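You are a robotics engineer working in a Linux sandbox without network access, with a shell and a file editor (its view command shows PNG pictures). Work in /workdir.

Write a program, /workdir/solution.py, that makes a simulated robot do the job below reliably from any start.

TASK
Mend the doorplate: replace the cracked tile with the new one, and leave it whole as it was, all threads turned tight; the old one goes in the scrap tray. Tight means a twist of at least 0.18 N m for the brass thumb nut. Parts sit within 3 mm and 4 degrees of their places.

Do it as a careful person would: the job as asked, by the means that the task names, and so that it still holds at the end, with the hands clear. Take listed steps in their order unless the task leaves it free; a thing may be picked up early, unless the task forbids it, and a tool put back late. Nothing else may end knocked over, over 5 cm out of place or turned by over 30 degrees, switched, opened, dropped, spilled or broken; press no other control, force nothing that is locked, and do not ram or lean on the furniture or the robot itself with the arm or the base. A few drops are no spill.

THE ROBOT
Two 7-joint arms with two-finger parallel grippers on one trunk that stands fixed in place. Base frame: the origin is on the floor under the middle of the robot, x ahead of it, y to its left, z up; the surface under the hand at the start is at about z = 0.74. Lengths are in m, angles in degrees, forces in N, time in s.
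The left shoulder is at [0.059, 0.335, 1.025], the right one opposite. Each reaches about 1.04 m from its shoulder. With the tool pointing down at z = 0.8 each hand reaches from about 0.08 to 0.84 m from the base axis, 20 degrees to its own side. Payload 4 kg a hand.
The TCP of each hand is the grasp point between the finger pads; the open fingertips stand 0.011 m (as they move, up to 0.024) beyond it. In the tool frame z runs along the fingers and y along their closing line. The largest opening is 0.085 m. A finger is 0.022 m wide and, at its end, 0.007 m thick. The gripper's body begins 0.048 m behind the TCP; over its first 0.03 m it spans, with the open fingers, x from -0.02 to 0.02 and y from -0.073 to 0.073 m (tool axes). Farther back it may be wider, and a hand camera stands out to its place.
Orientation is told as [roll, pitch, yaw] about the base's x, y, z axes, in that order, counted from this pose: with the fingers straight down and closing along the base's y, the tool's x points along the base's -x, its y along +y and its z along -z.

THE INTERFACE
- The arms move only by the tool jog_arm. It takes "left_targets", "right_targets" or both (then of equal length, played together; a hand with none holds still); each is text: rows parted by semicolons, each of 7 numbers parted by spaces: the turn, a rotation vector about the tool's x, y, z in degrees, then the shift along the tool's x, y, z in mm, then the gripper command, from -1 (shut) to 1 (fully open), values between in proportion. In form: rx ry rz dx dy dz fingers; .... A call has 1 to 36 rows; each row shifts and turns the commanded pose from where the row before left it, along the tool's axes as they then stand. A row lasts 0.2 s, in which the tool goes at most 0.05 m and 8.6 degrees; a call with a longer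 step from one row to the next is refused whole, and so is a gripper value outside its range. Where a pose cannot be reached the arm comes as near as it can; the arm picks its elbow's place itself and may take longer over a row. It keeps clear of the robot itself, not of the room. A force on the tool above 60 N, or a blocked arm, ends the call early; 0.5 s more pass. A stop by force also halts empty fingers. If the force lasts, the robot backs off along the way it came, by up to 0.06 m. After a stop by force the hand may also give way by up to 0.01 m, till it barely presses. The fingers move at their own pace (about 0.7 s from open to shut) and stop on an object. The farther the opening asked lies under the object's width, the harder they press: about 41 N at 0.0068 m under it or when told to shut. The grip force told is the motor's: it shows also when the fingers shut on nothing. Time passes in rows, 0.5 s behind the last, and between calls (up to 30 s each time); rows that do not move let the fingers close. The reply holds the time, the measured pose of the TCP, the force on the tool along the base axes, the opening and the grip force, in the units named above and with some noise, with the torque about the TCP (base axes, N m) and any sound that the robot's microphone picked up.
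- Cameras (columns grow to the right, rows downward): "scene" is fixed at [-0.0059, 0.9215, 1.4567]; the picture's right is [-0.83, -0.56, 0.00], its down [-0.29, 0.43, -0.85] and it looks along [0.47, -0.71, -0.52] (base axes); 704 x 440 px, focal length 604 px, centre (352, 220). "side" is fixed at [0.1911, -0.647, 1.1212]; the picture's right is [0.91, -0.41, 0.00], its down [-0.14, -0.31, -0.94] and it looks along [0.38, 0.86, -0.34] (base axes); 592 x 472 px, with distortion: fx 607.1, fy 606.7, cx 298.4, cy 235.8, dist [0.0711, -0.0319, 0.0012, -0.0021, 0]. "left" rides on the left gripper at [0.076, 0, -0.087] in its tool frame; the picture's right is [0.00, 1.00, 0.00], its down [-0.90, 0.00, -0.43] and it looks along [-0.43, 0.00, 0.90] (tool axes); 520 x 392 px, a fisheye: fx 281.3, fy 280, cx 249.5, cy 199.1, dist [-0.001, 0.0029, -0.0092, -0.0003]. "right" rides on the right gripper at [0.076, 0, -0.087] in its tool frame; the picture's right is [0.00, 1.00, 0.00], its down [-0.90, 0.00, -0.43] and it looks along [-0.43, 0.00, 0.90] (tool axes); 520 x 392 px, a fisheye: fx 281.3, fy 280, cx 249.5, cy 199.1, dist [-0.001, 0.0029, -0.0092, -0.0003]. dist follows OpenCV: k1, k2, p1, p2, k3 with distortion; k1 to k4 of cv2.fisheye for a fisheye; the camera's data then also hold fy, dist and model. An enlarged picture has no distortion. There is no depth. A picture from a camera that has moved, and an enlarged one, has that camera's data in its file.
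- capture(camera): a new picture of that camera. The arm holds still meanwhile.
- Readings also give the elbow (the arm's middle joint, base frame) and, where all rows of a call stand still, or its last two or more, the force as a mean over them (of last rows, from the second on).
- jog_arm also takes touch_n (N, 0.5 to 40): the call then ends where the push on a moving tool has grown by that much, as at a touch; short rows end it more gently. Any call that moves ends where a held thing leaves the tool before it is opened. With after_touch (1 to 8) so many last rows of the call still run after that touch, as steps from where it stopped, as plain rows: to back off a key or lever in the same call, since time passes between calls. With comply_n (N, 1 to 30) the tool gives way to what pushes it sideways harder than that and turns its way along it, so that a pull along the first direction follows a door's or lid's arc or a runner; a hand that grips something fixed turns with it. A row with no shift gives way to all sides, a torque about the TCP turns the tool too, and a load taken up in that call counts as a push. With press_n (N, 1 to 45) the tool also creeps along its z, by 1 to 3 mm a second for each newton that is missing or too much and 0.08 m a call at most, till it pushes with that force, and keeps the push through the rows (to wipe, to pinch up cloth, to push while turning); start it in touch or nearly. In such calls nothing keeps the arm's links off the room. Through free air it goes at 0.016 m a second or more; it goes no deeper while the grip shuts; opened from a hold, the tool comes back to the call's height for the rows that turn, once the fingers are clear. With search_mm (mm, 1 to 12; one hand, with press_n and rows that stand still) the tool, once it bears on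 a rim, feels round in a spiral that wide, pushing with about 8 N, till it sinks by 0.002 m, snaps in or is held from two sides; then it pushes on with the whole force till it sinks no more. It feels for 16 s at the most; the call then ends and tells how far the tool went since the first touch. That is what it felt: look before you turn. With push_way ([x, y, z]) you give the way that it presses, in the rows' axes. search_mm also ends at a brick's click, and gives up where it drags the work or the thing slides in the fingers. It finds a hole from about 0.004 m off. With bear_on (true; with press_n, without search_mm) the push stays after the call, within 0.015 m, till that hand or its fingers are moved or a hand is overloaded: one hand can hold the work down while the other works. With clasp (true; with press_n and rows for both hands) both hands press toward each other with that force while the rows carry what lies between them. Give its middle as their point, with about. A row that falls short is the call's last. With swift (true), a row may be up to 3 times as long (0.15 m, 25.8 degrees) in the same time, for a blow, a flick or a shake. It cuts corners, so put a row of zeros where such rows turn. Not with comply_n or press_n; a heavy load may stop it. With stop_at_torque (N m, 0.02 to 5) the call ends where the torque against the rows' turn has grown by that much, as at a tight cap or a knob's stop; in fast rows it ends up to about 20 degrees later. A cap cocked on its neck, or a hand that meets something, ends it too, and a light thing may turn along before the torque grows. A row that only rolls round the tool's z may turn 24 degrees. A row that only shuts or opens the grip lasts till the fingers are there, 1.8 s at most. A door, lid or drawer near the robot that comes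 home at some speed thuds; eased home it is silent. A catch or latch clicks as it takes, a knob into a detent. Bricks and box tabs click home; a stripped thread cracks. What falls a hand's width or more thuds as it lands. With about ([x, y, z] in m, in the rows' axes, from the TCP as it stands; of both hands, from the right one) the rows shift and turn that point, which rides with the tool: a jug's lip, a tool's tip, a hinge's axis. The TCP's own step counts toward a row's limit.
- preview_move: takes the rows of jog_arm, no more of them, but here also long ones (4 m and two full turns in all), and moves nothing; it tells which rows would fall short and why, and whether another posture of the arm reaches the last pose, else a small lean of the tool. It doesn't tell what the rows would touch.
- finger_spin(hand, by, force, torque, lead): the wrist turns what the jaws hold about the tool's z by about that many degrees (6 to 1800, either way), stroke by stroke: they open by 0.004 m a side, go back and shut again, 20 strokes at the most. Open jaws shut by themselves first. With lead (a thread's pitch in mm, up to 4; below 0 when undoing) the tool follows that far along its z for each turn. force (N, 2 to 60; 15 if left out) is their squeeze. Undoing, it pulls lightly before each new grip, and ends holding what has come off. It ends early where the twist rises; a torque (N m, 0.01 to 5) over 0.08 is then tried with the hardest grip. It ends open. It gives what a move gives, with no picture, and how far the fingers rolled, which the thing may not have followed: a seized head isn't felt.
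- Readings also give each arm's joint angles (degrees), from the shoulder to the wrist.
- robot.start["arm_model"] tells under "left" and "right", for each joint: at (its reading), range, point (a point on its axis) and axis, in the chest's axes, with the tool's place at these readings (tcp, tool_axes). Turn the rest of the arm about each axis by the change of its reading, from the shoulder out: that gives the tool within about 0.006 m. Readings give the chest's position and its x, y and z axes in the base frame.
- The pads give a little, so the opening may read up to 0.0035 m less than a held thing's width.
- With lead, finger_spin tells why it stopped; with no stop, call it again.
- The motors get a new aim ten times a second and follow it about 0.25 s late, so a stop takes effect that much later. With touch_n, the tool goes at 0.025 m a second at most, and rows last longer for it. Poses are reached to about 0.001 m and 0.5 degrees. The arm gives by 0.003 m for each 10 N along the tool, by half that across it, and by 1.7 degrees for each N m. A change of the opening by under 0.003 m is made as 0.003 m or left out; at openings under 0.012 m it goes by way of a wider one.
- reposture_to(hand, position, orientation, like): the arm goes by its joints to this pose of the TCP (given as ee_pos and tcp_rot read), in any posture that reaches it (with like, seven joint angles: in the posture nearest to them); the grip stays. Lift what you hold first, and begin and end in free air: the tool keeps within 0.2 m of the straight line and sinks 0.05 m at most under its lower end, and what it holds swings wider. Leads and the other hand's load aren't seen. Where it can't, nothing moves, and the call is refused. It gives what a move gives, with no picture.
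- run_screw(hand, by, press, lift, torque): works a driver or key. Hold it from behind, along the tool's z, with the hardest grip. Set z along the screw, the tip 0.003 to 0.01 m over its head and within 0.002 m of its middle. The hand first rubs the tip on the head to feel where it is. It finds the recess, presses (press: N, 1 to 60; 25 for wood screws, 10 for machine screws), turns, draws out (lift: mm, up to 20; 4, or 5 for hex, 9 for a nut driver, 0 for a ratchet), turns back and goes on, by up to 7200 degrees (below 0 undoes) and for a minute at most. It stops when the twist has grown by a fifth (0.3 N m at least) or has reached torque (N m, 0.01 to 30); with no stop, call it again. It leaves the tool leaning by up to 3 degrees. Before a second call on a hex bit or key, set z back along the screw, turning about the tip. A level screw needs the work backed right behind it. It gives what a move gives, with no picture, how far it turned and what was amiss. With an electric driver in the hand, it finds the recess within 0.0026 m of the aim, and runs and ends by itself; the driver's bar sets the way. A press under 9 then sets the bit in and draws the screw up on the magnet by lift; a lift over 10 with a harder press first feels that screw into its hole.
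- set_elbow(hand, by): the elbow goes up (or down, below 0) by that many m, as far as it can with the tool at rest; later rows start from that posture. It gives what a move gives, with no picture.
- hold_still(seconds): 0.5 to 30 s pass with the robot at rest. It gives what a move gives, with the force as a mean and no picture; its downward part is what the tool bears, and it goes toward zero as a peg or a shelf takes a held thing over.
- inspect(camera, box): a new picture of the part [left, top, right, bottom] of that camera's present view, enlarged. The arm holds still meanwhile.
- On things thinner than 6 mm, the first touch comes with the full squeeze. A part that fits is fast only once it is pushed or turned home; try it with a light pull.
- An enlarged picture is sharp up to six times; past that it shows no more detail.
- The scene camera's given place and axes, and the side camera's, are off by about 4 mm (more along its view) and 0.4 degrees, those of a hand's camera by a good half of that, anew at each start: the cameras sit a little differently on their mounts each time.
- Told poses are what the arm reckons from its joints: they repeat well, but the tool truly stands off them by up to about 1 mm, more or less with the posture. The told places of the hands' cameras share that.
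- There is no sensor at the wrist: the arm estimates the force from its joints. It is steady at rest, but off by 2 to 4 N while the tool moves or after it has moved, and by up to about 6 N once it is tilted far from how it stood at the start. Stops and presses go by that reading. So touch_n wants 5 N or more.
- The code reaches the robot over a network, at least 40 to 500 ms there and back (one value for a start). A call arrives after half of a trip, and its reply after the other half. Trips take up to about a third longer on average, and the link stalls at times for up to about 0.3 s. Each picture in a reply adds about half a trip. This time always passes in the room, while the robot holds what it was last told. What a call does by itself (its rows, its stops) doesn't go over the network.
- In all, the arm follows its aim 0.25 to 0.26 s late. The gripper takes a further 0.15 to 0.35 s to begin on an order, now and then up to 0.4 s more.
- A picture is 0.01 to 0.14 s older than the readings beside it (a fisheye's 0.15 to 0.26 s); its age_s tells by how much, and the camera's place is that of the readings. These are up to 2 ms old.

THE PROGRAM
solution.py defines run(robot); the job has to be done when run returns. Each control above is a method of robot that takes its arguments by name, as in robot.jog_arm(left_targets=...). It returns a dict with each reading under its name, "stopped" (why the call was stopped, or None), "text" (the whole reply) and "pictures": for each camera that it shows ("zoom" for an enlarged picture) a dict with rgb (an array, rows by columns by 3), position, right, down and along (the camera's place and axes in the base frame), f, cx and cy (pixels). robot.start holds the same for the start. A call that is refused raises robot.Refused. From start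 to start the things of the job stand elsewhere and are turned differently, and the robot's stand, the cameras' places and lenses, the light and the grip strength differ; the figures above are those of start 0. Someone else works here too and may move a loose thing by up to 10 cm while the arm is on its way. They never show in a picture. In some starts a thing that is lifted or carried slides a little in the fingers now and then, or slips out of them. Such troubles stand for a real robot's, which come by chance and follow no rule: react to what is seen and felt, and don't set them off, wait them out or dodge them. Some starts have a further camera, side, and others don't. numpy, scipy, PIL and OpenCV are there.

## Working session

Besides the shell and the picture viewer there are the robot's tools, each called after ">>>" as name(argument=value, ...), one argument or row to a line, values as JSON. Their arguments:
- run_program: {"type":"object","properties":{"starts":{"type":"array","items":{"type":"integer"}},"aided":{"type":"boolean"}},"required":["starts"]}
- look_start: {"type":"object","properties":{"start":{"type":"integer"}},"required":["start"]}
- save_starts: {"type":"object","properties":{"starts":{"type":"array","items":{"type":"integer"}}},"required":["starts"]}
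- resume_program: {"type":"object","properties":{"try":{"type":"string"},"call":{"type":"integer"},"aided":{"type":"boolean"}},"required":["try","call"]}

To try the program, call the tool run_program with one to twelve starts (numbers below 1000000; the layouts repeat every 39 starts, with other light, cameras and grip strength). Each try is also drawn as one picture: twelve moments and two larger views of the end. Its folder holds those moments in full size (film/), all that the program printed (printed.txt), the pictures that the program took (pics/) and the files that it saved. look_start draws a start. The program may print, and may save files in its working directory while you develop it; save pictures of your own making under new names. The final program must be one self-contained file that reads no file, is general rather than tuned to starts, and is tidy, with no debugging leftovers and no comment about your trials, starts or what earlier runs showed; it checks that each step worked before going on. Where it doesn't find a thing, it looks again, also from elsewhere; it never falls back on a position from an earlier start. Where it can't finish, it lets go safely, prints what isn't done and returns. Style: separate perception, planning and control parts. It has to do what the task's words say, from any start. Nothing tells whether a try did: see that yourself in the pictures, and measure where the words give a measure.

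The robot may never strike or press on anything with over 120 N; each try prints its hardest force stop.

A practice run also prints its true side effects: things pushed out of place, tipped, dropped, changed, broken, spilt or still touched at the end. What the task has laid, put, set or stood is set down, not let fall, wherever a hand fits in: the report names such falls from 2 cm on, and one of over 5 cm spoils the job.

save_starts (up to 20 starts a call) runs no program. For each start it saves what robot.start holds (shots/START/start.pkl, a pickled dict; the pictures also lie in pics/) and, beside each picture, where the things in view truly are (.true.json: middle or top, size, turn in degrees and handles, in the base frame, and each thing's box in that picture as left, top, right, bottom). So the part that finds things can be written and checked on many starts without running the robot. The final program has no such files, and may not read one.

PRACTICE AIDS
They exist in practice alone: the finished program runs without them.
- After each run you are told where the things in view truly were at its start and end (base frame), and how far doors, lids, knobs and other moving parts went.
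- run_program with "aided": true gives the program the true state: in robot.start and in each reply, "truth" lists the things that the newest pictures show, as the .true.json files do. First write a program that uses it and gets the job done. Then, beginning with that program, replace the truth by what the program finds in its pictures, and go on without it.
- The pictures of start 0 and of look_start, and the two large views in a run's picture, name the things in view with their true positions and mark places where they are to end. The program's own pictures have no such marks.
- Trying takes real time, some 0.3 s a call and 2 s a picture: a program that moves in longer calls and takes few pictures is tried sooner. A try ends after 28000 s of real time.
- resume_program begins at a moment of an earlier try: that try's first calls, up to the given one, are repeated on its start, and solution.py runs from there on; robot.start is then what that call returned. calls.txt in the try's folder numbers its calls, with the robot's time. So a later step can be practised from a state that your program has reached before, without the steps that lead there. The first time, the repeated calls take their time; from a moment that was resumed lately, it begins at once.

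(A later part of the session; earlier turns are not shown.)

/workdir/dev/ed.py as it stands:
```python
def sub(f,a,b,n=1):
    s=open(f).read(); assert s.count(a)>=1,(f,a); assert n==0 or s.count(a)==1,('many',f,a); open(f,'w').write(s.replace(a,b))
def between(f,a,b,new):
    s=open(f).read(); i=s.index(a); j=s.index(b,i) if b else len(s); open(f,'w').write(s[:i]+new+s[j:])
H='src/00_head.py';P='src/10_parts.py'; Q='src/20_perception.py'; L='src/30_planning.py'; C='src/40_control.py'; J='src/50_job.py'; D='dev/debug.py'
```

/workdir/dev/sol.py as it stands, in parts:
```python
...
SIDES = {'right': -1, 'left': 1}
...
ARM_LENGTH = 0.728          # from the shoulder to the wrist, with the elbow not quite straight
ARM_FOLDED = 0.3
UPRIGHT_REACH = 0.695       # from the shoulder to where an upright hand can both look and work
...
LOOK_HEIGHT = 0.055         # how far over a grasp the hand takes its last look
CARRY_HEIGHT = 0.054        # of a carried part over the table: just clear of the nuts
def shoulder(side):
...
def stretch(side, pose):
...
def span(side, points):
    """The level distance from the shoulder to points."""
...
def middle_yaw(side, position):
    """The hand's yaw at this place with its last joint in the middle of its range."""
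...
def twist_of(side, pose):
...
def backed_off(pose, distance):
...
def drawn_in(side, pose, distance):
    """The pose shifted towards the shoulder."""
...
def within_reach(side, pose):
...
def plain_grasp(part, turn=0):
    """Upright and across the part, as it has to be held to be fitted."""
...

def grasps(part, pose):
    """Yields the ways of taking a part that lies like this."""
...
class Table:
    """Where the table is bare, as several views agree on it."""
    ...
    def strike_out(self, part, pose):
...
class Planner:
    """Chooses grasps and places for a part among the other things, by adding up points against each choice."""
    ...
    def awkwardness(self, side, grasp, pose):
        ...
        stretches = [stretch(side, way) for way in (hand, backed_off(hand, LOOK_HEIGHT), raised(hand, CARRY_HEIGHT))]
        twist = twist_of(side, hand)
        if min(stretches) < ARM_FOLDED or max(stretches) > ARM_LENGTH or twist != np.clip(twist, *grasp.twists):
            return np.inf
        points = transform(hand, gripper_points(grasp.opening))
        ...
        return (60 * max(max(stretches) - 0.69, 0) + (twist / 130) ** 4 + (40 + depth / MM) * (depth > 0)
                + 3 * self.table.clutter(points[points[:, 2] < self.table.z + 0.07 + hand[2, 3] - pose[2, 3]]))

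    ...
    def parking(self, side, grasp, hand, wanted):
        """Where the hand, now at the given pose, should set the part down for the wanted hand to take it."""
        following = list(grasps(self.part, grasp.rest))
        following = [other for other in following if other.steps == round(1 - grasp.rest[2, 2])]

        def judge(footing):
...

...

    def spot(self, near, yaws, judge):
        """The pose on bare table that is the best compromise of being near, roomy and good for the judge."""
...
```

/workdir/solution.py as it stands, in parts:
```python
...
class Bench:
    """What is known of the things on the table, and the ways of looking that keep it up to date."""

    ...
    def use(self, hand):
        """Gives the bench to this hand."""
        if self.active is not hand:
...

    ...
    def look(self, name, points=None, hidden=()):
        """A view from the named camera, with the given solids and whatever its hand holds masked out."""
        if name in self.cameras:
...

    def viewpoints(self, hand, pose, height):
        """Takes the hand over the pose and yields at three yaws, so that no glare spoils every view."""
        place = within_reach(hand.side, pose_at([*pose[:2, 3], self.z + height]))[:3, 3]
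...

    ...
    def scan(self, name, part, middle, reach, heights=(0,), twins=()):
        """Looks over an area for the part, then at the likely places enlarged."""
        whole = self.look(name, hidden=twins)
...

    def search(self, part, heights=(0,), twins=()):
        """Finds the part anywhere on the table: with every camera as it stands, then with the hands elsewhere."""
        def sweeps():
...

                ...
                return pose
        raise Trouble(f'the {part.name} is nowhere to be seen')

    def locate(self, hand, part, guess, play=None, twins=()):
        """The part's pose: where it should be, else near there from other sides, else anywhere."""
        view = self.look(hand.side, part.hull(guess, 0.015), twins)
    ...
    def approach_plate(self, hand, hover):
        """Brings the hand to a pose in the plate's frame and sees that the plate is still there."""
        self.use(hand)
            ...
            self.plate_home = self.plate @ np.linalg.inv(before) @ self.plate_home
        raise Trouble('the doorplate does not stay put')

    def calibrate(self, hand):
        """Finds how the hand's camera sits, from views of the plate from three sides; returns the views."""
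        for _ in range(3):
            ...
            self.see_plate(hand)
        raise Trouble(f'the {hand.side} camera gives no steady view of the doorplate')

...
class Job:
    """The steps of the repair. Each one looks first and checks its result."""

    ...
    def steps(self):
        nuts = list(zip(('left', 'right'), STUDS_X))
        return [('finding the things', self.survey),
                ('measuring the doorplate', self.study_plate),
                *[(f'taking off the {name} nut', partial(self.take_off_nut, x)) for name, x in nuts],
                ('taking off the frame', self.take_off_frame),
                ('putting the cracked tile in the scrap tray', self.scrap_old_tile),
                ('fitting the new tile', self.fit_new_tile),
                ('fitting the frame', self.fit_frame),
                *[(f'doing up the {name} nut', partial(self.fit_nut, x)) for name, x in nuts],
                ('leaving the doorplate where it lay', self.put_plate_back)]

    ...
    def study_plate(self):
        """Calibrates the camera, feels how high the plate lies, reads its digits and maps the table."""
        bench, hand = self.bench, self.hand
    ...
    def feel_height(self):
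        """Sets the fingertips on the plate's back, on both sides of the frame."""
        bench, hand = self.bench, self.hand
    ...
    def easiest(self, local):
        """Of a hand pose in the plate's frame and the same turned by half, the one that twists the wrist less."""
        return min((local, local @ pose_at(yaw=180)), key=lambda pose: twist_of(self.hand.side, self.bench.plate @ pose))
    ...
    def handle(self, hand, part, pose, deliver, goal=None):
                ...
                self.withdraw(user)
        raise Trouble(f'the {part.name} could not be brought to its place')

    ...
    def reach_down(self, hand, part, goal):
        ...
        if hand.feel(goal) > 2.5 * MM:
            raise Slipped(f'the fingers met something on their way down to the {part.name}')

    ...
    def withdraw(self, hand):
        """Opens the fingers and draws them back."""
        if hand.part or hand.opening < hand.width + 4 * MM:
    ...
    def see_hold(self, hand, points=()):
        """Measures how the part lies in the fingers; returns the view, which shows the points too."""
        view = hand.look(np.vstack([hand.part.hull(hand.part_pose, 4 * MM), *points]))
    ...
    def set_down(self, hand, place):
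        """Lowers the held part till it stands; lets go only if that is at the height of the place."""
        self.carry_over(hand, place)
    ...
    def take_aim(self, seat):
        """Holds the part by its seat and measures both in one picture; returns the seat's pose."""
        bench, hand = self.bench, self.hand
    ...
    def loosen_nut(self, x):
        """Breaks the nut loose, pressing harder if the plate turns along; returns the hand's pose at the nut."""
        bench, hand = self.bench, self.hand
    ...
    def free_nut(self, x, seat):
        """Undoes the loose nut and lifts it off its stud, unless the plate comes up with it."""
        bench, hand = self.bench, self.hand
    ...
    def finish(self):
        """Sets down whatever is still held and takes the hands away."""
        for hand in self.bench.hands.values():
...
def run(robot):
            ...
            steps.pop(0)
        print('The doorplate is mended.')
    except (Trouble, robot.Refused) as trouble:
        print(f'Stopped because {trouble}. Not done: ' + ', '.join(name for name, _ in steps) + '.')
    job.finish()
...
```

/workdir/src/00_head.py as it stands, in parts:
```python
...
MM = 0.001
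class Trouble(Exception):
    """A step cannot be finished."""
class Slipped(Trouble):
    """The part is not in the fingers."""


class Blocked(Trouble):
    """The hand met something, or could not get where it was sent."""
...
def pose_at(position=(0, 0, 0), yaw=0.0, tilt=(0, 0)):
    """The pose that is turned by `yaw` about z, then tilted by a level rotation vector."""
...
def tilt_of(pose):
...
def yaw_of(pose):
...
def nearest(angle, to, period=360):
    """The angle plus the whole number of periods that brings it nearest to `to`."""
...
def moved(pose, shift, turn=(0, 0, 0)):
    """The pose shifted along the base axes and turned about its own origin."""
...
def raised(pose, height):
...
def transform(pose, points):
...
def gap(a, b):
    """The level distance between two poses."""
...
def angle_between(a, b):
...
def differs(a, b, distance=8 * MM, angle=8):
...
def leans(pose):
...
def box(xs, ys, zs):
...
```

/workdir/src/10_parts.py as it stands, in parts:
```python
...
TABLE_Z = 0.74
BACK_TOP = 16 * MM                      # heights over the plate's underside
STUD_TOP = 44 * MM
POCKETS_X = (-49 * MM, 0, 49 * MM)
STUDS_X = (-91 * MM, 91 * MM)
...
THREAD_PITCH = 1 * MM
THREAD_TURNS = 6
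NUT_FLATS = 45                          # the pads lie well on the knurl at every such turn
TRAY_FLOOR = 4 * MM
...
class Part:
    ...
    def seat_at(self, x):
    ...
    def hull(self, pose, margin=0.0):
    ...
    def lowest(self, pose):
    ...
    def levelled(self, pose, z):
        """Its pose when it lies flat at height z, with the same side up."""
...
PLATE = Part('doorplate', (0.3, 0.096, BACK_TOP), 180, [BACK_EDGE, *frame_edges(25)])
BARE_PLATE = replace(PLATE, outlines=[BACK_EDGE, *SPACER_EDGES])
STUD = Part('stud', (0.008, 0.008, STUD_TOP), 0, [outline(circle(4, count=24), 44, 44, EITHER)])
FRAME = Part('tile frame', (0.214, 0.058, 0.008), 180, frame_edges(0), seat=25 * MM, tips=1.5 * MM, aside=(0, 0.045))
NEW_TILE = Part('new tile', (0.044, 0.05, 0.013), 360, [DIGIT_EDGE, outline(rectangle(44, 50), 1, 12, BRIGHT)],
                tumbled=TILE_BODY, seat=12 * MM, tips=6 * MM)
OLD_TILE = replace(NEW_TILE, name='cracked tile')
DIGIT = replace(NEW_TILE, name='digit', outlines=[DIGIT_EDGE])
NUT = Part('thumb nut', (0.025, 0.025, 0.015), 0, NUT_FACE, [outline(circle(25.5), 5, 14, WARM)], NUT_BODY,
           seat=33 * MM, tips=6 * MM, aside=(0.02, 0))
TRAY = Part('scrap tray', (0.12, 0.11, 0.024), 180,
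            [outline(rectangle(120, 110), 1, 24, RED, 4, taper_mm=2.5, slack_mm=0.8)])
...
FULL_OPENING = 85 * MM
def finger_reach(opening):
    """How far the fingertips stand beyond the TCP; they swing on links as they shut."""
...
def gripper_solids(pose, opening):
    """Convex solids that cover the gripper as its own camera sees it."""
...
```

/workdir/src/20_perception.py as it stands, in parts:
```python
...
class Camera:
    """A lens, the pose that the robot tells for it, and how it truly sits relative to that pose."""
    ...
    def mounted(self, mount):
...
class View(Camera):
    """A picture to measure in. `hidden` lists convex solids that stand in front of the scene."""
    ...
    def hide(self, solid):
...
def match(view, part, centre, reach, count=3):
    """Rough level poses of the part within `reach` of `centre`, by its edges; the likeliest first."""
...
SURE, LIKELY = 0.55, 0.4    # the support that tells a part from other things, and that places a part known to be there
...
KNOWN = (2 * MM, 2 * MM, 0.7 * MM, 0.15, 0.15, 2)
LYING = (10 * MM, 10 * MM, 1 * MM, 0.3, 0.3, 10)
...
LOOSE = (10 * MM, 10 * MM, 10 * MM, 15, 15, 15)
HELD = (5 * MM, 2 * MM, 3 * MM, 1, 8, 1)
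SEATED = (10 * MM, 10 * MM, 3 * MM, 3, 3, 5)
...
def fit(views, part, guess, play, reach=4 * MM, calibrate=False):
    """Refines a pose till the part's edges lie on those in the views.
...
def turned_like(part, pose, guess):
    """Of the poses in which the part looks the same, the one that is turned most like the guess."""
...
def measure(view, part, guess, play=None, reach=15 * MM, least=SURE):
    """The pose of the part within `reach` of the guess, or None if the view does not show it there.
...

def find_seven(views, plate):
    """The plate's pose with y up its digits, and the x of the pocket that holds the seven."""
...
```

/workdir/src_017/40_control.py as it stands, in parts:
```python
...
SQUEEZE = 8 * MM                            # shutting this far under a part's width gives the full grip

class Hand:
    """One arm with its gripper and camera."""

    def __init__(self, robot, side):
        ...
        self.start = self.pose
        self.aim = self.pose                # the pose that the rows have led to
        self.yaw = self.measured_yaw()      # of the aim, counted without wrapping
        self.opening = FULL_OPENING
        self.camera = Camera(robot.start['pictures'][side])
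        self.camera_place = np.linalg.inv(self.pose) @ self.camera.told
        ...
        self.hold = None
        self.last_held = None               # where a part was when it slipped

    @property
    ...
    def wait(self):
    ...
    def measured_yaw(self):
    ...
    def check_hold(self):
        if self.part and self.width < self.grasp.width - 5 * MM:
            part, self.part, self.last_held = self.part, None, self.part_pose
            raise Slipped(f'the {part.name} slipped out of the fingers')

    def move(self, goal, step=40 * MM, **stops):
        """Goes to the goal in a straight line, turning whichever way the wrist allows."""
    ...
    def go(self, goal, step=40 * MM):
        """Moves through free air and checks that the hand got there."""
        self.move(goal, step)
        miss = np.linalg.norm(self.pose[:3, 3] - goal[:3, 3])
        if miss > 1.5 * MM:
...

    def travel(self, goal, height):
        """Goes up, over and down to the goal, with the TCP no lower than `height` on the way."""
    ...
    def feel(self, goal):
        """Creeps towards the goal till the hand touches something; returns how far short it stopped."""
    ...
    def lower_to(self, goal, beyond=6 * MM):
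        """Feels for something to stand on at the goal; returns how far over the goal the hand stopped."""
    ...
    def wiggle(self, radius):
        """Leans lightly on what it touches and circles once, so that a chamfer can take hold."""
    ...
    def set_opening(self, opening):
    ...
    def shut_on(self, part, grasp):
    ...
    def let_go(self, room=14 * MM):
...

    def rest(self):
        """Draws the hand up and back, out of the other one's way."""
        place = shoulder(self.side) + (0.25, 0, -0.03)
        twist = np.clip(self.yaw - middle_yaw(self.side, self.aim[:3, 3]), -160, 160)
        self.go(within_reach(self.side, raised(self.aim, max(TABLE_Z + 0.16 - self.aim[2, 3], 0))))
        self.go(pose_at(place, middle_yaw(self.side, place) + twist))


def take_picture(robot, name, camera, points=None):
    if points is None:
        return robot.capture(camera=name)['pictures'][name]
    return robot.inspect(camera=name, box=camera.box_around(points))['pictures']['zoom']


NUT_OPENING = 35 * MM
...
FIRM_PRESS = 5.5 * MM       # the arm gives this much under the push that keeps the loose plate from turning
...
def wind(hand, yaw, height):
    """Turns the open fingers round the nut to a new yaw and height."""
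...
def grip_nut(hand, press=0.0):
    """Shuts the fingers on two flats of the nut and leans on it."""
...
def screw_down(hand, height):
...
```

```bash
cd /workdir; cat > /tmp/e.py <<'E'
import sys; sys.path.insert(0,'dev')
from ed import *
s=open(L).read(); s=s.replace('tumbles','quarters'); open(L,'w').write(s)
sub(L,"""    quarters = round(1 - rest[2, 2])
""","""    quarters = quarter_turns(rest)
""")
sub(L,'''def grasps(part, pose):''','''def quarter_turns(rest):
    """How many it takes to bring a part's top up."""
    return round(1 - rest[2, 2])


def grasps(part, pose):''')
sub(L,"plain = not quarters and width < part.size[1] + MM and width > part.size[1] - MM","plain = not quarters and np.isclose(width, part.size[1])")
sub(L,"""        twist = twist_of(side, hand)
        if min(stretches) < ARM_FOLDED or max(stretches) > ARM_LENGTH or twist != np.clip(twist, *grasp.twists):
""","""        twist, (least, most) = twist_of(side, hand), grasp.twists
        if min(stretches) < ARM_FOLDED or max(stretches) > ARM_LENGTH or not least <= twist <= most:
""")
sub(L,"points[:, 2] < self.table.z + 0.07 + hand[2, 3] - pose[2, 3]]","points[:, 2] < hand[2, 3] + 0.06]")
sub(L,"""        following = list(grasps(self.part, grasp.rest))
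        following = [other for other in following if other.steps == round(1 - grasp.rest[2, 2])]
""","""        following = [other for other in grasps(self.part, grasp.rest) if other.steps == quarter_turns(grasp.rest)]
""")

# control
sub(C,"""        self.last_held = None               # where a part was when it slipped
""","")
sub(C,'''        self.aim = self.pose
        self.yaw = self.measured_yaw()
        if not expected:''','''        self.aim, self.yaw = self.pose, self.measured_yaw()
        if not expected:''')
sub(C,"""            part, self.part, self.last_held = self.part, None, self.part_pose
            raise Slipped(f'the {part.name} slipped out of the fingers')
""","""            part, self.part = self.part, None
            raise Slipped(f'the {part.name} slipped out of the fingers', self.part_pose)
""")
between(C,"        miss = np.linalg.norm(self.pose[:3, 3]","    def travel(","""        if differs(self.pose, goal, 1.5 * MM, 3):
            self.wait()
            self.aim[:3, 3] = self.pose[:3, 3]
            self.move(goal, step)
            if differs(self.pose, goal, 8 * MM, 3):
                raise Blocked(f'the {self.side} hand cannot reach its goal')

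""")
between(C,"    def rest(self):","def take_picture",'''    def rest(self):
        """Draws the hand up and back, out of the other one's way, and gives the arm its usual posture."""
        place = shoulder(self.side) + (0.25, 0, -0.03)
        twist = np.clip(self.yaw - middle_yaw(self.side, self.aim[:3, 3]), -160, 160)
        self.move(within_reach(self.side, raised(self.aim, max(TABLE_Z + 0.16 - self.aim[2, 3], 0))))
        self.move(pose_at(place, middle_yaw(self.side, place) + twist))
        self.reading = self.robot.reposture_to(hand=self.side, position=place.tolist(), orientation=[0, 0, 180],
                                               like=USUAL_POSTURE)
        self.aim, self.yaw = self.pose, self.measured_yaw()
        self.check_hold()


''')
sub(C,"""

class Hand:""","""USUAL_POSTURE = [0, -4, 0, 120, 0, 64, 0]   # elbow up, wrist in the middle of its range


class Hand:""")
sub(H,'''    """The part is not in the fingers."""
''','''    """The part is not in the fingers; `pose` tells where it left them, if it was in them."""

    def __init__(self, message, pose=None):
        super().__init__(message)
        self.pose = pose
''')
E
python3 /tmp/e.py; sed -n 1,12p src/40_control.py
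cat > src/50_job.py <<'E'
# ======================================================================================
# The job
# ======================================================================================

WORK_AREA = (0.6, -0.05), 0.55      # the middle and the radius of what the hands can reach


class Bench:
    """What is known of the things on the table, and the ways of looking that keep it up to date."""

    def __init__(self, robot):
        self.robot = robot
        self.hands = {side: Hand(robot, side) for side in SIDES}
        self.cameras = {name: Camera(picture) for name, picture in robot.start['pictures'].items() if name not in SIDES}
        self.active = None
        self.z = TABLE_Z
        self.table = None
        self.plate = None
        self.plate_home = None
        self.fitted = {}            # the parts on the plate, with their poses in its frame
        self.loose = {}             # the other things, with the poses in which they were last seen

    @property
    def plate_shape(self):
        return PLATE if FRAME in self.fitted else BARE_PLATE

    def others(self, part):
        things = {PLATE: self.plate, **{other: self.plate @ seat for other, seat in self.fitted.items()}, **self.loose}
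        return {other: pose for other, pose in things.items() if other is not part}

    def twins(self, part):
        """Solids that cover the things that the part could be taken for."""
        return [other.hull(pose) for other, pose in self.others(part).items() if other.tips and other.size == part.size]

    def planner(self, part):
        return Planner(part, self.table, self.others(part))

    def use(self, hand):
        """Gives the bench to this hand."""
        if self.active is not hand:
            for other in self.hands.values():
                if other is not hand:
                    other.rest()
            self.active = hand
        if not hand.calibrated and self.table:
            self.calibrate(hand)

    def travel(self, hand, goal):
        height = self.z + 0.085
        if hand.part:
            height = self.z + CARRY_HEIGHT + hand.pose[2, 3] - hand.part.lowest(hand.part_pose)
        elif leans(hand.aim) and angle_between(hand.aim, goal) > 20:
            hand.rest()
        hand.travel(goal, height)

    def look(self, name, points=None, hidden=()):
        """A view from the named camera, with the given solids and whatever its hand holds masked out."""
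        if name in self.cameras:
            return View(take_picture(self.robot, name, self.cameras[name], points), hidden=hidden)
        hand = self.hands[name]
        return hand.look(points, [*hidden, hand.part.hull(hand.part_pose, 2 * MM)] if hand.part else hidden)

    def viewpoints(self, hand, pose, height):
        """Takes the hand over the pose and yields at three yaws, so that no glare spoils every view."""
        place = within_reach(hand.side, pose_at([*pose[:2, 3], self.z + height]))[:3, 3]
        way = 1 if hand.yaw < middle_yaw(hand.side, hand.aim[:3, 3]) else -1
        for turn in (-120, 0, 120):
            self.travel(hand, pose_at(place, middle_yaw(hand.side, place) + way * turn))
            yield

    def inspect(self, name, part, guess, hidden, play):
        """The part's pose in an enlarged view, or None. What is not at table height is only a picture of it."""
        pose = measure(self.look(name, part.hull(guess, 0.018), hidden), part, guess, play)
        return pose if pose is not None and -0.012 < part.lowest(pose) - self.z < 0.055 else None

    def scan(self, name, part, middle, reach, heights, hidden, play=None):
        """Looks over an area for the part, then at the likely places enlarged."""
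        whole = self.look(name, hidden=hidden)
        found = [hit for height in heights for hit in match(whole, part, [*middle, self.z + height], reach)]
        for score, guess in sorted(found, key=lambda hit: -hit[0])[:4]:
            pose = self.inspect(name, part, guess, hidden, play) if score > 0.28 else None
            if pose is not None:
                return pose
        return None

    def search(self, part, heights=(0,), hidden=(), play=None):
        """Finds the part anywhere on the table: with every camera as it stands, then with the hands elsewhere."""
        def sweeps():
            yield from ('right', *self.cameras, 'left')
            for hand in self.hands.values():
                if self.active in (None, hand) or not self.active.part:
                    self.use(hand)
                    for x, y in ((0.45, 0.05), (0.5, 0.3)):
                        for _ in self.viewpoints(hand, pose_at((x, y * SIDES[hand.side], 0)), 0.29):
                            yield hand.side
                    hand.rest()
            yield from self.cameras

        for name in sweeps():
            pose = self.scan(name, part, *WORK_AREA, heights, hidden, play)
            if pose is not None:
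                return pose
        raise Trouble(f'the {part.name} is nowhere to be seen')

    def locate(self, hand, part, guess, play=None):
        """The part's pose: where it should be, else near there from other sides, else anywhere."""
        twins = self.twins(part)
        pose = self.inspect(hand.side, part, guess, twins, play)
        if pose is not None:
            return pose
        heights = (0, BACK_TOP, NUT.seat) if part.tips else (0,)
        for _ in self.viewpoints(hand, guess, 0.15):
            pose = self.scan(hand.side, part, guess[:2, 3], 0.2, heights, twins)
            if pose is not None:
                break
        else:
            pose = self.search(part, heights, twins)
            self.use(hand)
        return turned_like(part, pose, guess)

    def see(self, hand, part, play=None):
        """Looks where a loose thing lies now; returns its pose."""
        pose = self.locate(hand, part, self.loose[part], play)
        if np.linalg.norm(tilt_of(part.footing(pose))) < 3:
            pose = part.levelled(pose, part.footing(pose)[2, 3])
        self.loose[part] = raised(pose, max(self.z - part.lowest(pose), 0))
        return self.loose[part]

    def see_plate(self, hand):
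        self.plate = PLATE.levelled(self.locate(hand, self.plate_shape, self.plate), self.z)

    def plate_stayed(self, hand):
        """Looks at the plate; if someone has moved it, it is to be left there."""
        before = self.plate
        self.see_plate(hand)
        if differs(before, self.plate):
            self.plate_home = self.plate @ np.linalg.inv(before) @ self.plate_home
        return not differs(before, self.plate)

    def approach_plate(self, hand, hover):
        """Brings the hand to a pose in the plate's frame and sees that the plate is still there."""
        self.use(hand)
        for _ in range(3):
            self.travel(hand, within_reach(hand.side, self.plate @ hover))
            if self.plate_stayed(hand):
                return
        raise Trouble('the doorplate does not stay put')

    def calibrate(self, hand):
        """Finds how the hand's camera sits, from views of the plate from three sides; returns the views."""
        for _ in range(3):
            views = [hand.look() for _ in self.viewpoints(hand, self.plate, 0.13)]
            play = LYING if self.table else (*LYING[:2], 5 * MM, *LYING[3:])
            found = fit(views, self.plate_shape, self.plate, play, 8 * MM, calibrate=True)
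            if found.support > SURE:
                hand.camera.mount, hand.calibrated = found.mount, True
                self.plate = PLATE.levelled(found.pose, self.z)
                return views
            self.see_plate(hand)
        raise Trouble(f'the {hand.side} camera gives no steady view of the doorplate')


class Handler:
    """Picks parts up and puts them down, and goes after those that move or slip."""

    def __init__(self, bench):
        self.bench = bench

    def bring(self, part, taker, deliver, arrived, goal=None):
        """Works till the part is seen in a pose that `arrived` accepts.

        `deliver` gets it there once the hand `taker` holds it plainly. A part that this hand cannot take so
        is first moved, or turned over, by whichever hand can.
        """
        bench, misses, trouble = self.bench, [], None
        for _ in range(40):
            hand = bench.active
            try:
                if trouble:
                    self.recover(hand, part, trouble)
                    trouble = None
                elif hand.part and hand is taker and not hand.grasp.steps:
                    deliver()
                elif hand.part:
                    self.park(hand, taker)
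                elif arrived(bench.loose[part]):
                    return
                else:
                    self.pick_up(part, taker, goal, misses)
            except (Slipped, Blocked) as error:
                trouble = error
        raise Trouble(f'the {part.name} could not be brought to its place')

    def recover(self, hand, part, trouble):
        print(f'Trying again, because {trouble}.')
        bench = self.bench
        if isinstance(trouble, Blocked):
            hand.rest()
            return
        if trouble.pose is not None:
            bench.loose[part] = part.levelled(trouble.pose, bench.z)
        self.withdraw(hand)
        bench.see(hand, part)

    def pick_up(self, part, taker, goal, misses):
        """Looks at the part from over the best grasp and takes it, unless it proves to lie elsewhere."""
        bench, guess = self.bench, self.bench.loose[part]
        side, grasp = bench.planner(part).grasp(taker.side, guess, goal, misses)
        hand = bench.hands[side]
        bench.use(hand)
        misses.append(guess @ grasp.hand)
        hand.opening = grasp.opening
        bench.travel(hand, backed_off(guess @ grasp.hand, LOOK_HEIGHT))
        if not differs(guess, bench.see(hand, part)):
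            self.reach_down(hand, part, bench.loose[part] @ grasp.hand)
            hand.shut_on(part, grasp)
        misses.pop()
        if hand.part:
            self.lift(hand)

    def reach_down(self, hand, part, goal):
        self.bench.travel(hand, backed_off(goal, 0.03))
        if hand.feel(goal) > 2.5 * MM:
            raise Slipped(f'the fingers met something on their way down to the {part.name}')

    def lift(self, hand):
        height = max(self.bench.z + CARRY_HEIGHT - hand.part.lowest(hand.part_pose), 0.015)
        hand.go(raised(hand.aim, height), 6 * MM)

    def withdraw(self, hand):
        """Opens the fingers and draws them back."""
        if hand.part:
            self.bench.loose[hand.part] = hand.part_pose
        if hand.part or hand.opening < hand.width + 4 * MM:
            hand.let_go()
        hand.move(backed_off(hand.aim, 0.02), 10 * MM)
        hand.move(within_reach(hand.side, raised(hand.aim, max(self.bench.z + 0.09 - hand.aim[2, 3], 0.02))))

    def carry_over(self, hand, place):
        above = raised(place, self.bench.z + CARRY_HEIGHT - hand.part.lowest(place))
        self.bench.travel(hand, within_reach(hand.side, above @ np.linalg.inv(hand.hold)))

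    def see_hold(self, hand, points=()):
        """Measures how the part lies in the fingers; returns the view, which shows the points too."""
        view = hand.look(np.vstack([hand.part.hull(hand.part_pose, 4 * MM), *points]))
        pose = measure(view, hand.part, hand.part_pose, HELD, least=LIKELY)
        if pose is not None:
            hand.hold = np.linalg.inv(hand.pose) @ pose
        view.hide(hand.part.hull(hand.part_pose, 1 * MM))
        return view

    def set_down(self, hand, place):
        """Lowers the held part till it stands; lets go only if that is at the height of the place."""
        part, plain = hand.part, not hand.grasp.steps
        self.carry_over(hand, place)
        if plain:
            self.see_hold(hand)
        goal = place @ np.linalg.inv(hand.hold)
        hand.go(raised(goal, 0.035))
        if not -3 * MM < hand.lower_to(goal) < (3 if plain else 10) * MM:
            self.lift(hand)
            return False
        self.withdraw(hand)
        self.bench.loose[part] = place
        self.bench.see(hand, part)
        return True

    def park(self, hand, taker):
        """Sets the held part down on bare table, where the hand `taker` can take it well."""
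        part = hand.part
        place = self.bench.planner(part).parking(hand.side, hand.grasp, hand.pose, taker.side)
        if not self.set_down(hand, place):
            self.bench.table.strike_out(part, part.footing(place))

    def fit_in(self, hand, seat, entry):
        """Lowers the held part into its seat on the plate, which it enters `entry` higher up, and lets go."""
        part = hand.part
        for nudge in ((0, 0), (0, 0), (0, 0), (0.6, 0), (-0.6, 0), (0, 0.6), (0, -0.6), (1.1, 0), (-1.1, 0)):
            goal = self.take_aim(hand, seat) @ pose_at([*np.multiply(nudge, MM), 0]) @ np.linalg.inv(hand.hold)
            hand.go(raised(goal, entry + 10 * MM))
            hand.go(raised(goal, entry + 3 * MM), 3 * MM)
            short = hand.lower_to(goal)
            if short > entry / 2 and not part.symmetry:
                hand.wiggle(0.7 * MM)
                short = hand.lower_to(goal)
            if abs(short) < min(entry / 2, 4 * MM):
                self.withdraw(hand)
                self.bench.see_plate(hand)
                self.bench.loose[part] = self.bench.plate @ seat
                self.bench.see(hand, part, SEATED)
                return
            self.lift(hand)
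        raise Trouble(f'the {part.name} does not go into its place')

    def take_aim(self, hand, seat):
        """Holds the part by its seat and measures both in one picture; returns the seat's pose."""
        bench, part = self.bench, hand.part
        for _ in range(3):
            place = bench.plate @ seat
            aside = (place @ np.linalg.inv(hand.hold))[:3, :2] @ part.aside
            if part is FRAME:
                aside *= np.sign(aside @ (shoulder(hand.side) - place[:3, 3]))
            self.carry_over(hand, moved(place, aside))
            nearby = transform(moved(hand.pose, -aside), box((-0.11, 0), (-0.056, 0.056), (0,)))
            nearby[:, 2] = bench.z + BACK_TOP
            view = self.see_hold(hand, [nearby])
            found = fit([view], bench.plate_shape, bench.plate, KNOWN)
            if found.support > 0.5:
                bench.plate = PLATE.levelled(found.pose, bench.z)
                place = pose_at((found.pose @ seat)[:3, 3], yaw_of(found.pose @ seat))
                return place if part.symmetry else raised(find_stud(view, raised(place, -seat[2, 3])), seat[2, 3])
            if bench.plate_stayed(hand):
                return bench.plate @ seat
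        raise Trouble('the doorplate does not stay put')


class Job:
    """The steps of the repair. Each one looks first and checks its result."""

    def __init__(self, robot):
        self.bench = Bench(robot)
        self.handler = Handler(self.bench)
        self.hand = None            # the hand that works at the plate
        self.pocket = None          # the seat of the seven, in the plate's frame
        self.nuts = {replace(NUT, name=f'{name} thumb nut'): NUT.seat_at(x)
                     for name, x in zip(('left', 'right'), STUDS_X)}
        self.bench.fitted = {FRAME: FRAME.seat_at(0), **self.nuts, **{replace(STUD): STUD.seat_at(x) for x in STUDS_X}}

    def steps(self):
        return [('finding the things', self.survey),
                ('measuring the doorplate', self.study_plate),
                *[(f'taking off the {nut.name}', partial(self.take_off_nut, nut)) for nut in self.nuts],
                ('taking off the frame', self.take_off_frame),
                ('putting the cracked tile in the scrap tray', self.scrap_old_tile),
                ('fitting the new tile', self.fit_new_tile),
                ('fitting the frame', self.fit_frame),
                *[(f'doing up the {nut.name}', partial(self.fit_nut, nut)) for nut in self.nuts],
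                ('leaving the doorplate where it lay', self.put_plate_back)]

    def survey(self):
        bench = self.bench
        bench.plate = PLATE.levelled(bench.search(PLATE), bench.z)
        bench.loose[TRAY] = TRAY.levelled(bench.search(TRAY), bench.z)
        bench.loose[NEW_TILE] = bench.search(NEW_TILE, (8 * MM,), [PLATE.hull(bench.plate)], LOOSE)
        spans = {side: span(side, bench.plate[:3, 3]) for side in SIDES}
        self.hand = bench.hands['right' if spans['right'] < UPRIGHT_REACH else min(spans, key=spans.get)]

    def study_plate(self):
        """Calibrates the camera, feels how high the plate lies, reads its digits and maps the table."""
        bench, hand = self.bench, self.hand
        wide = [View(bench.robot.start['pictures'][side], hidden=gripper_solids(other.start, FULL_OPENING))
                for side, other in bench.hands.items()]
        bench.use(hand)
        views = bench.calibrate(hand)
        self.feel_height()
        found = fit(views, PLATE, bench.plate, (*LYING[:2], 0.1 * MM, 0.03, 0.03, 5), 8 * MM, calibrate=True)
        hand.camera.mount = found.mount
        views = [view.mounted(found.mount) for view in views]
        bench.plate, seven = find_seven(views, PLATE.levelled(found.pose, bench.z))
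        bench.plate_home = bench.plate
        bench.table = Table(views + wide, bench.plate)
        bench.fitted.update({OLD_TILE if x == seven else replace(OTHER_TILE): OLD_TILE.seat_at(x) for x in POCKETS_X})
        self.pocket = bench.fitted[OLD_TILE]

    def feel_height(self):
        """Sets the fingertips on the plate's back, on both sides of the frame."""
        bench, hand = self.bench, self.hand
        hand.set_opening(0.075)
        goal = bench.plate @ self.easiest(pose_at((0, 0, BACK_TOP + finger_reach(0.075))))
        if stretch(hand.side, raised(goal, LOOK_HEIGHT)) > ARM_LENGTH:
            return
        bench.travel(hand, raised(goal, 0.035))
        error = hand.lower_to(goal, 10 * MM)
        hand.go(raised(goal, LOOK_HEIGHT))
        if abs(error) < 8 * MM:
            bench.z += error
            bench.plate = raised(bench.plate, error)

    def easiest(self, local):
        """Of a hand pose in the plate's frame and the same turned by half, the one that twists the wrist less."""
        choices = (local, local @ pose_at(yaw=180))
        return min(choices, key=lambda pose: twist_of(self.hand.side, self.bench.plate @ pose))

    def slide_plate(self, goal):
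        """Draws the plate over the table by its frame, to the pose that the function `goal` gives."""
        bench, hand = self.bench, self.hand
        local = self.easiest(FRAME.seat_at(0) @ plain_grasp(FRAME).hand)
        hand.opening = 0.075
        bench.approach_plate(hand, backed_off(local, LOOK_HEIGHT))
        with suppress(Slipped):
            self.handler.reach_down(hand, FRAME, bench.plate @ local)
            hand.set_opening(FRAME.size[1] - SQUEEZE)
            bench.plate = goal()
            hand.go(bench.plate @ local, 8 * MM)
        self.handler.withdraw(hand)
        bench.see_plate(hand)

    def draw_plate_near(self):
        bench, side = self.bench, self.hand.side

        def too_far(plate, reach=UPRIGHT_REACH - 0.015):
            return np.inf if span(side, transform(plate, box(STUDS_X, (0,), (0,)))).max() > reach else 0

        if too_far(bench.plate, UPRIGHT_REACH + 0.01):
            planner = Planner(PLATE, bench.table, bench.loose)
            self.slide_plate(lambda: planner.spot(bench.plate, [yaw_of(bench.plate)], too_far))

    def take_off_nut(self, nut):
        seat = self.loosen_nut(nut)
        self.bench.loose[nut] = self.bench.plate @ self.bench.fitted.pop(nut)
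        with suppress(Slipped):
            self.free_nut(nut, seat)
        self.put_aside(nut)

    def loosen_nut(self, nut):
        """Breaks the nut loose, pressing harder if the plate turns along; returns the hand's pose at the nut."""
        bench, hand = self.bench, self.hand
        press = FIRM_PRESS
        for _ in range(4):
            self.draw_plate_near()
            position = (bench.plate @ self.nuts[nut])[:3, 3]
            turn = nearest(0, middle_yaw(hand.side, position) - 160 - yaw_of(bench.plate), NUT_FLATS)
            local = self.nuts[nut] @ plain_grasp(nut, turn).hand
            hand.opening = NUT_OPENING + 5 * MM
            bench.approach_plate(hand, backed_off(local, LOOK_HEIGHT))
            seat = bench.plate @ local
            with suppress(Slipped):
                self.handler.reach_down(hand, nut, seat)
                grip_nut(hand, press)
                turn_nut(hand, 30, 5)
                wind(hand, hand.yaw, seat[2, 3])
                plate = measure(bench.look(hand.side), PLATE, bench.plate, reach=0.08)
                if plate is None or not differs(bench.plate, plate, 0.03, 15):
                    return seat
                bench.plate = plate
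                press += FIRM_PRESS / 2
            self.handler.withdraw(hand)
        raise Trouble(f'the {nut.name} does not come loose')

    def free_nut(self, nut, seat):
        """Undoes the loose nut and lifts it off its stud, unless the plate comes up with it."""
        bench, hand = self.bench, self.hand
        done = 30
        for wanted in 360 * (THREAD_TURNS + np.array([0.75, 2, 4])):
            unscrew(hand, seat[2, 3], done, wanted)
            hand.shut_on(nut, plain_grasp(nut))
            hand.go(raised(hand.aim, 0.015), 4 * MM)
            plate = measure(bench.look(hand.side), PLATE, bench.plate, LOOSE)
            if plate is None or (plate @ self.nuts[nut])[2, 3] < bench.z + nut.seat + 5 * MM:
                return
            hand.go(raised(hand.aim, -0.015), 4 * MM)
            hand.let_go()
            done = wanted
        raise Trouble(f'the {nut.name} does not come off its stud')

    def put_aside(self, part):
        def on_table(pose):
            return not leans(pose) and pose[2, 3] < self.bench.z + 4 * MM

        self.handler.bring(part, self.hand, partial(self.handler.park, self.hand, self.hand), on_table)

    def release(self, part):
        """Looks at the plate from over a part that only lies on it, and counts that part as loose."""
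        bench = self.bench
        hover = backed_off(self.easiest(bench.fitted[part] @ plain_grasp(part).hand), LOOK_HEIGHT)
        bench.approach_plate(self.hand, hover)
        bench.loose[part] = bench.plate @ bench.fitted.pop(part)

    def take_off_frame(self):
        self.release(FRAME)
        self.put_aside(FRAME)

    def scrap_old_tile(self):
        bench, handler, hand = self.bench, self.handler, self.hand
        self.release(OLD_TILE)
        spans = {side: span(side, bench.loose[TRAY][:3, 3]) for side in SIDES}
        if spans[hand.side] > UPRIGHT_REACH - 0.1:
            hand = bench.hands[min(spans, key=spans.get)]

        def deliver():
            guess = bench.loose[TRAY]
            twist = hand.yaw - middle_yaw(hand.side, guess[:3, 3])
            yaw = yaw_of(hand.part_pose) + np.clip(twist, -150, 150) - twist
            handler.carry_over(hand, pose_at(guess[:3, 3], yaw))
            tray = bench.see(hand, TRAY)
            if gap(guess, tray) < 0.02:
                place = pose_at([*tray[:2, 3], bench.z + TRAY_FLOOR], yaw)
                beyond = span(hand.side, place[:3, 3]) - UPRIGHT_REACH
                handler.set_down(hand, drawn_in(hand.side, place, np.clip(beyond, 0, 0.018)))

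        def in_tray(pose):
            footing = OLD_TILE.footing(pose)
            return (not leans(footing) and footing[2, 3] < bench.z + 0.012 and gap(footing, bench.loose[TRAY]) < 0.05
                    and gap(footing, bench.see(bench.active, TRAY)) < 0.05)

        handler.bring(OLD_TILE, hand, deliver, in_tray)

    def seat(self, part, seat, entry, tolerance=(2.5 * MM, 3)):
        """Brings a loose part to a pose in the plate's frame, which it enters `entry` higher up."""
        bench, hand = self.bench, self.hand

        def deliver():
            turn = 0 if part.symmetry else yaw_of(self.easiest(seat) @ hand.hold)
            self.handler.fit_in(hand, seat @ pose_at(yaw=turn), entry)

        def seated(pose):
            return not differs(turned_like(part, pose, bench.plate @ seat), bench.plate @ seat, *tolerance)

        self.handler.bring(part, hand, deliver, seated, bench.plate @ seat if part.symmetry else None)

    def fit_part(self, part, seat, rim):
        self.seat(part, seat, rim - part.seat)
        del self.bench.loose[part]
        self.bench.fitted[part] = seat

    def fit_new_tile(self):
        self.fit_part(NEW_TILE, self.pocket, BACK_TOP)

    def fit_frame(self):
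        self.fit_part(FRAME, FRAME.seat_at(0), STUD_TOP)

    def fit_nut(self, nut):
        bench, handler, hand = self.bench, self.handler, self.hand
        seat = self.nuts[nut]
        thread_start = raised(seat, THREAD_TURNS * THREAD_PITCH)
        for _ in range(3):
            self.draw_plate_near()
            self.seat(nut, thread_start, STUD_TOP - thread_start[2, 3], (4 * MM, 10))
            grip = pose_at([*bench.loose[nut][:2, 3], bench.z + nut.seat], hand.yaw) @ plain_grasp(nut).hand
            twist = 0
            with suppress(Slipped):
                hand.opening = NUT_OPENING
                handler.reach_down(hand, nut, raised(grip, THREAD_TURNS * THREAD_PITCH))
                twist = screw_down(hand, grip[2, 3])
            handler.withdraw(hand)
            bench.see_plate(hand)
            bench.loose[nut] = bench.plate @ seat
            if not differs(bench.see(hand, nut, SEATED), bench.plate @ seat, 3 * MM, 5):
                if not twist:
                    break
                print(f'The {nut.name} is done up with {twist:.2f} N m.')
                del bench.loose[nut]
                bench.fitted[nut] = seat
                return
        raise Trouble(f'the {nut.name} does not get tight on its seat')

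    def put_plate_back(self):
        bench = self.bench
        for _ in range(2):
            if differs(bench.plate_home, bench.plate, 1.5 * MM, 1.5):
                self.slide_plate(lambda: bench.plate_home)

    def finish(self):
        """Sets down whatever is still held and takes the hands away."""
        bench, handler = self.bench, self.handler
        for hand in bench.hands.values():
            with suppress(Trouble, bench.robot.Refused):
                if hand.part and hand.part.lowest(hand.part_pose) > bench.z + STUD_TOP:
                    handler.park(hand, hand)
            with suppress(Trouble, bench.robot.Refused):
                if hand.part:
                    hand.feel(raised(hand.aim, bench.z - hand.part.lowest(hand.part_pose)))
                if hand.aim[2, 3] < bench.z + 0.08:
                    handler.withdraw(hand)
            with suppress(Trouble, bench.robot.Refused):
                hand.rest()


def run(robot):
    job = Job(robot)
    steps = job.steps()
    try:
        while steps:
            steps[0][1]()
            steps.pop(0)
        print('The doorplate is mended.')
    except (Trouble, robot.Refused) as trouble:
        print(f'Stopped because {trouble}. Not done: ' + ', '.join(name for name, _ in steps) + '.')
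    job.finish()
E
cat > /tmp/e.py <<'E'
import sys; sys.path.insert(0,'dev')
from ed import *
sub(Q,'''def find_seven(''','''def find_stud(view, guess):
    """The stud's pose by its tip; the guess where the view does not show that."""
    found = fit([view], STUD, guess, (1 * MM, 1 * MM, 0.01 * MM, 0.01, 0.01, 0.01), 1.5 * MM)
    return found.pose if found.support > SURE else guess


def find_seven(''')
sub(P,"DIGIT = replace","OTHER_TILE = replace(NEW_TILE, name='sound tile', tips=0)\nDIGIT = replace")
E
python3 /tmp/e.py
```

```text
# ======================================================================================
# Control
# ======================================================================================

TOOL_AXES = np.diag([-1.0, 1.0, -1.0])      # the robot's tool axes in the hand's frame
SQUEEZE = 8 * MM                            # shutting this far under a part's width gives the full grip
USUAL_POSTURE = [0, -4, 0, 120, 0, 64, 0]   # elbow up, wrist in the middle of its range


class Hand:
    """One arm with its gripper and camera."""
```

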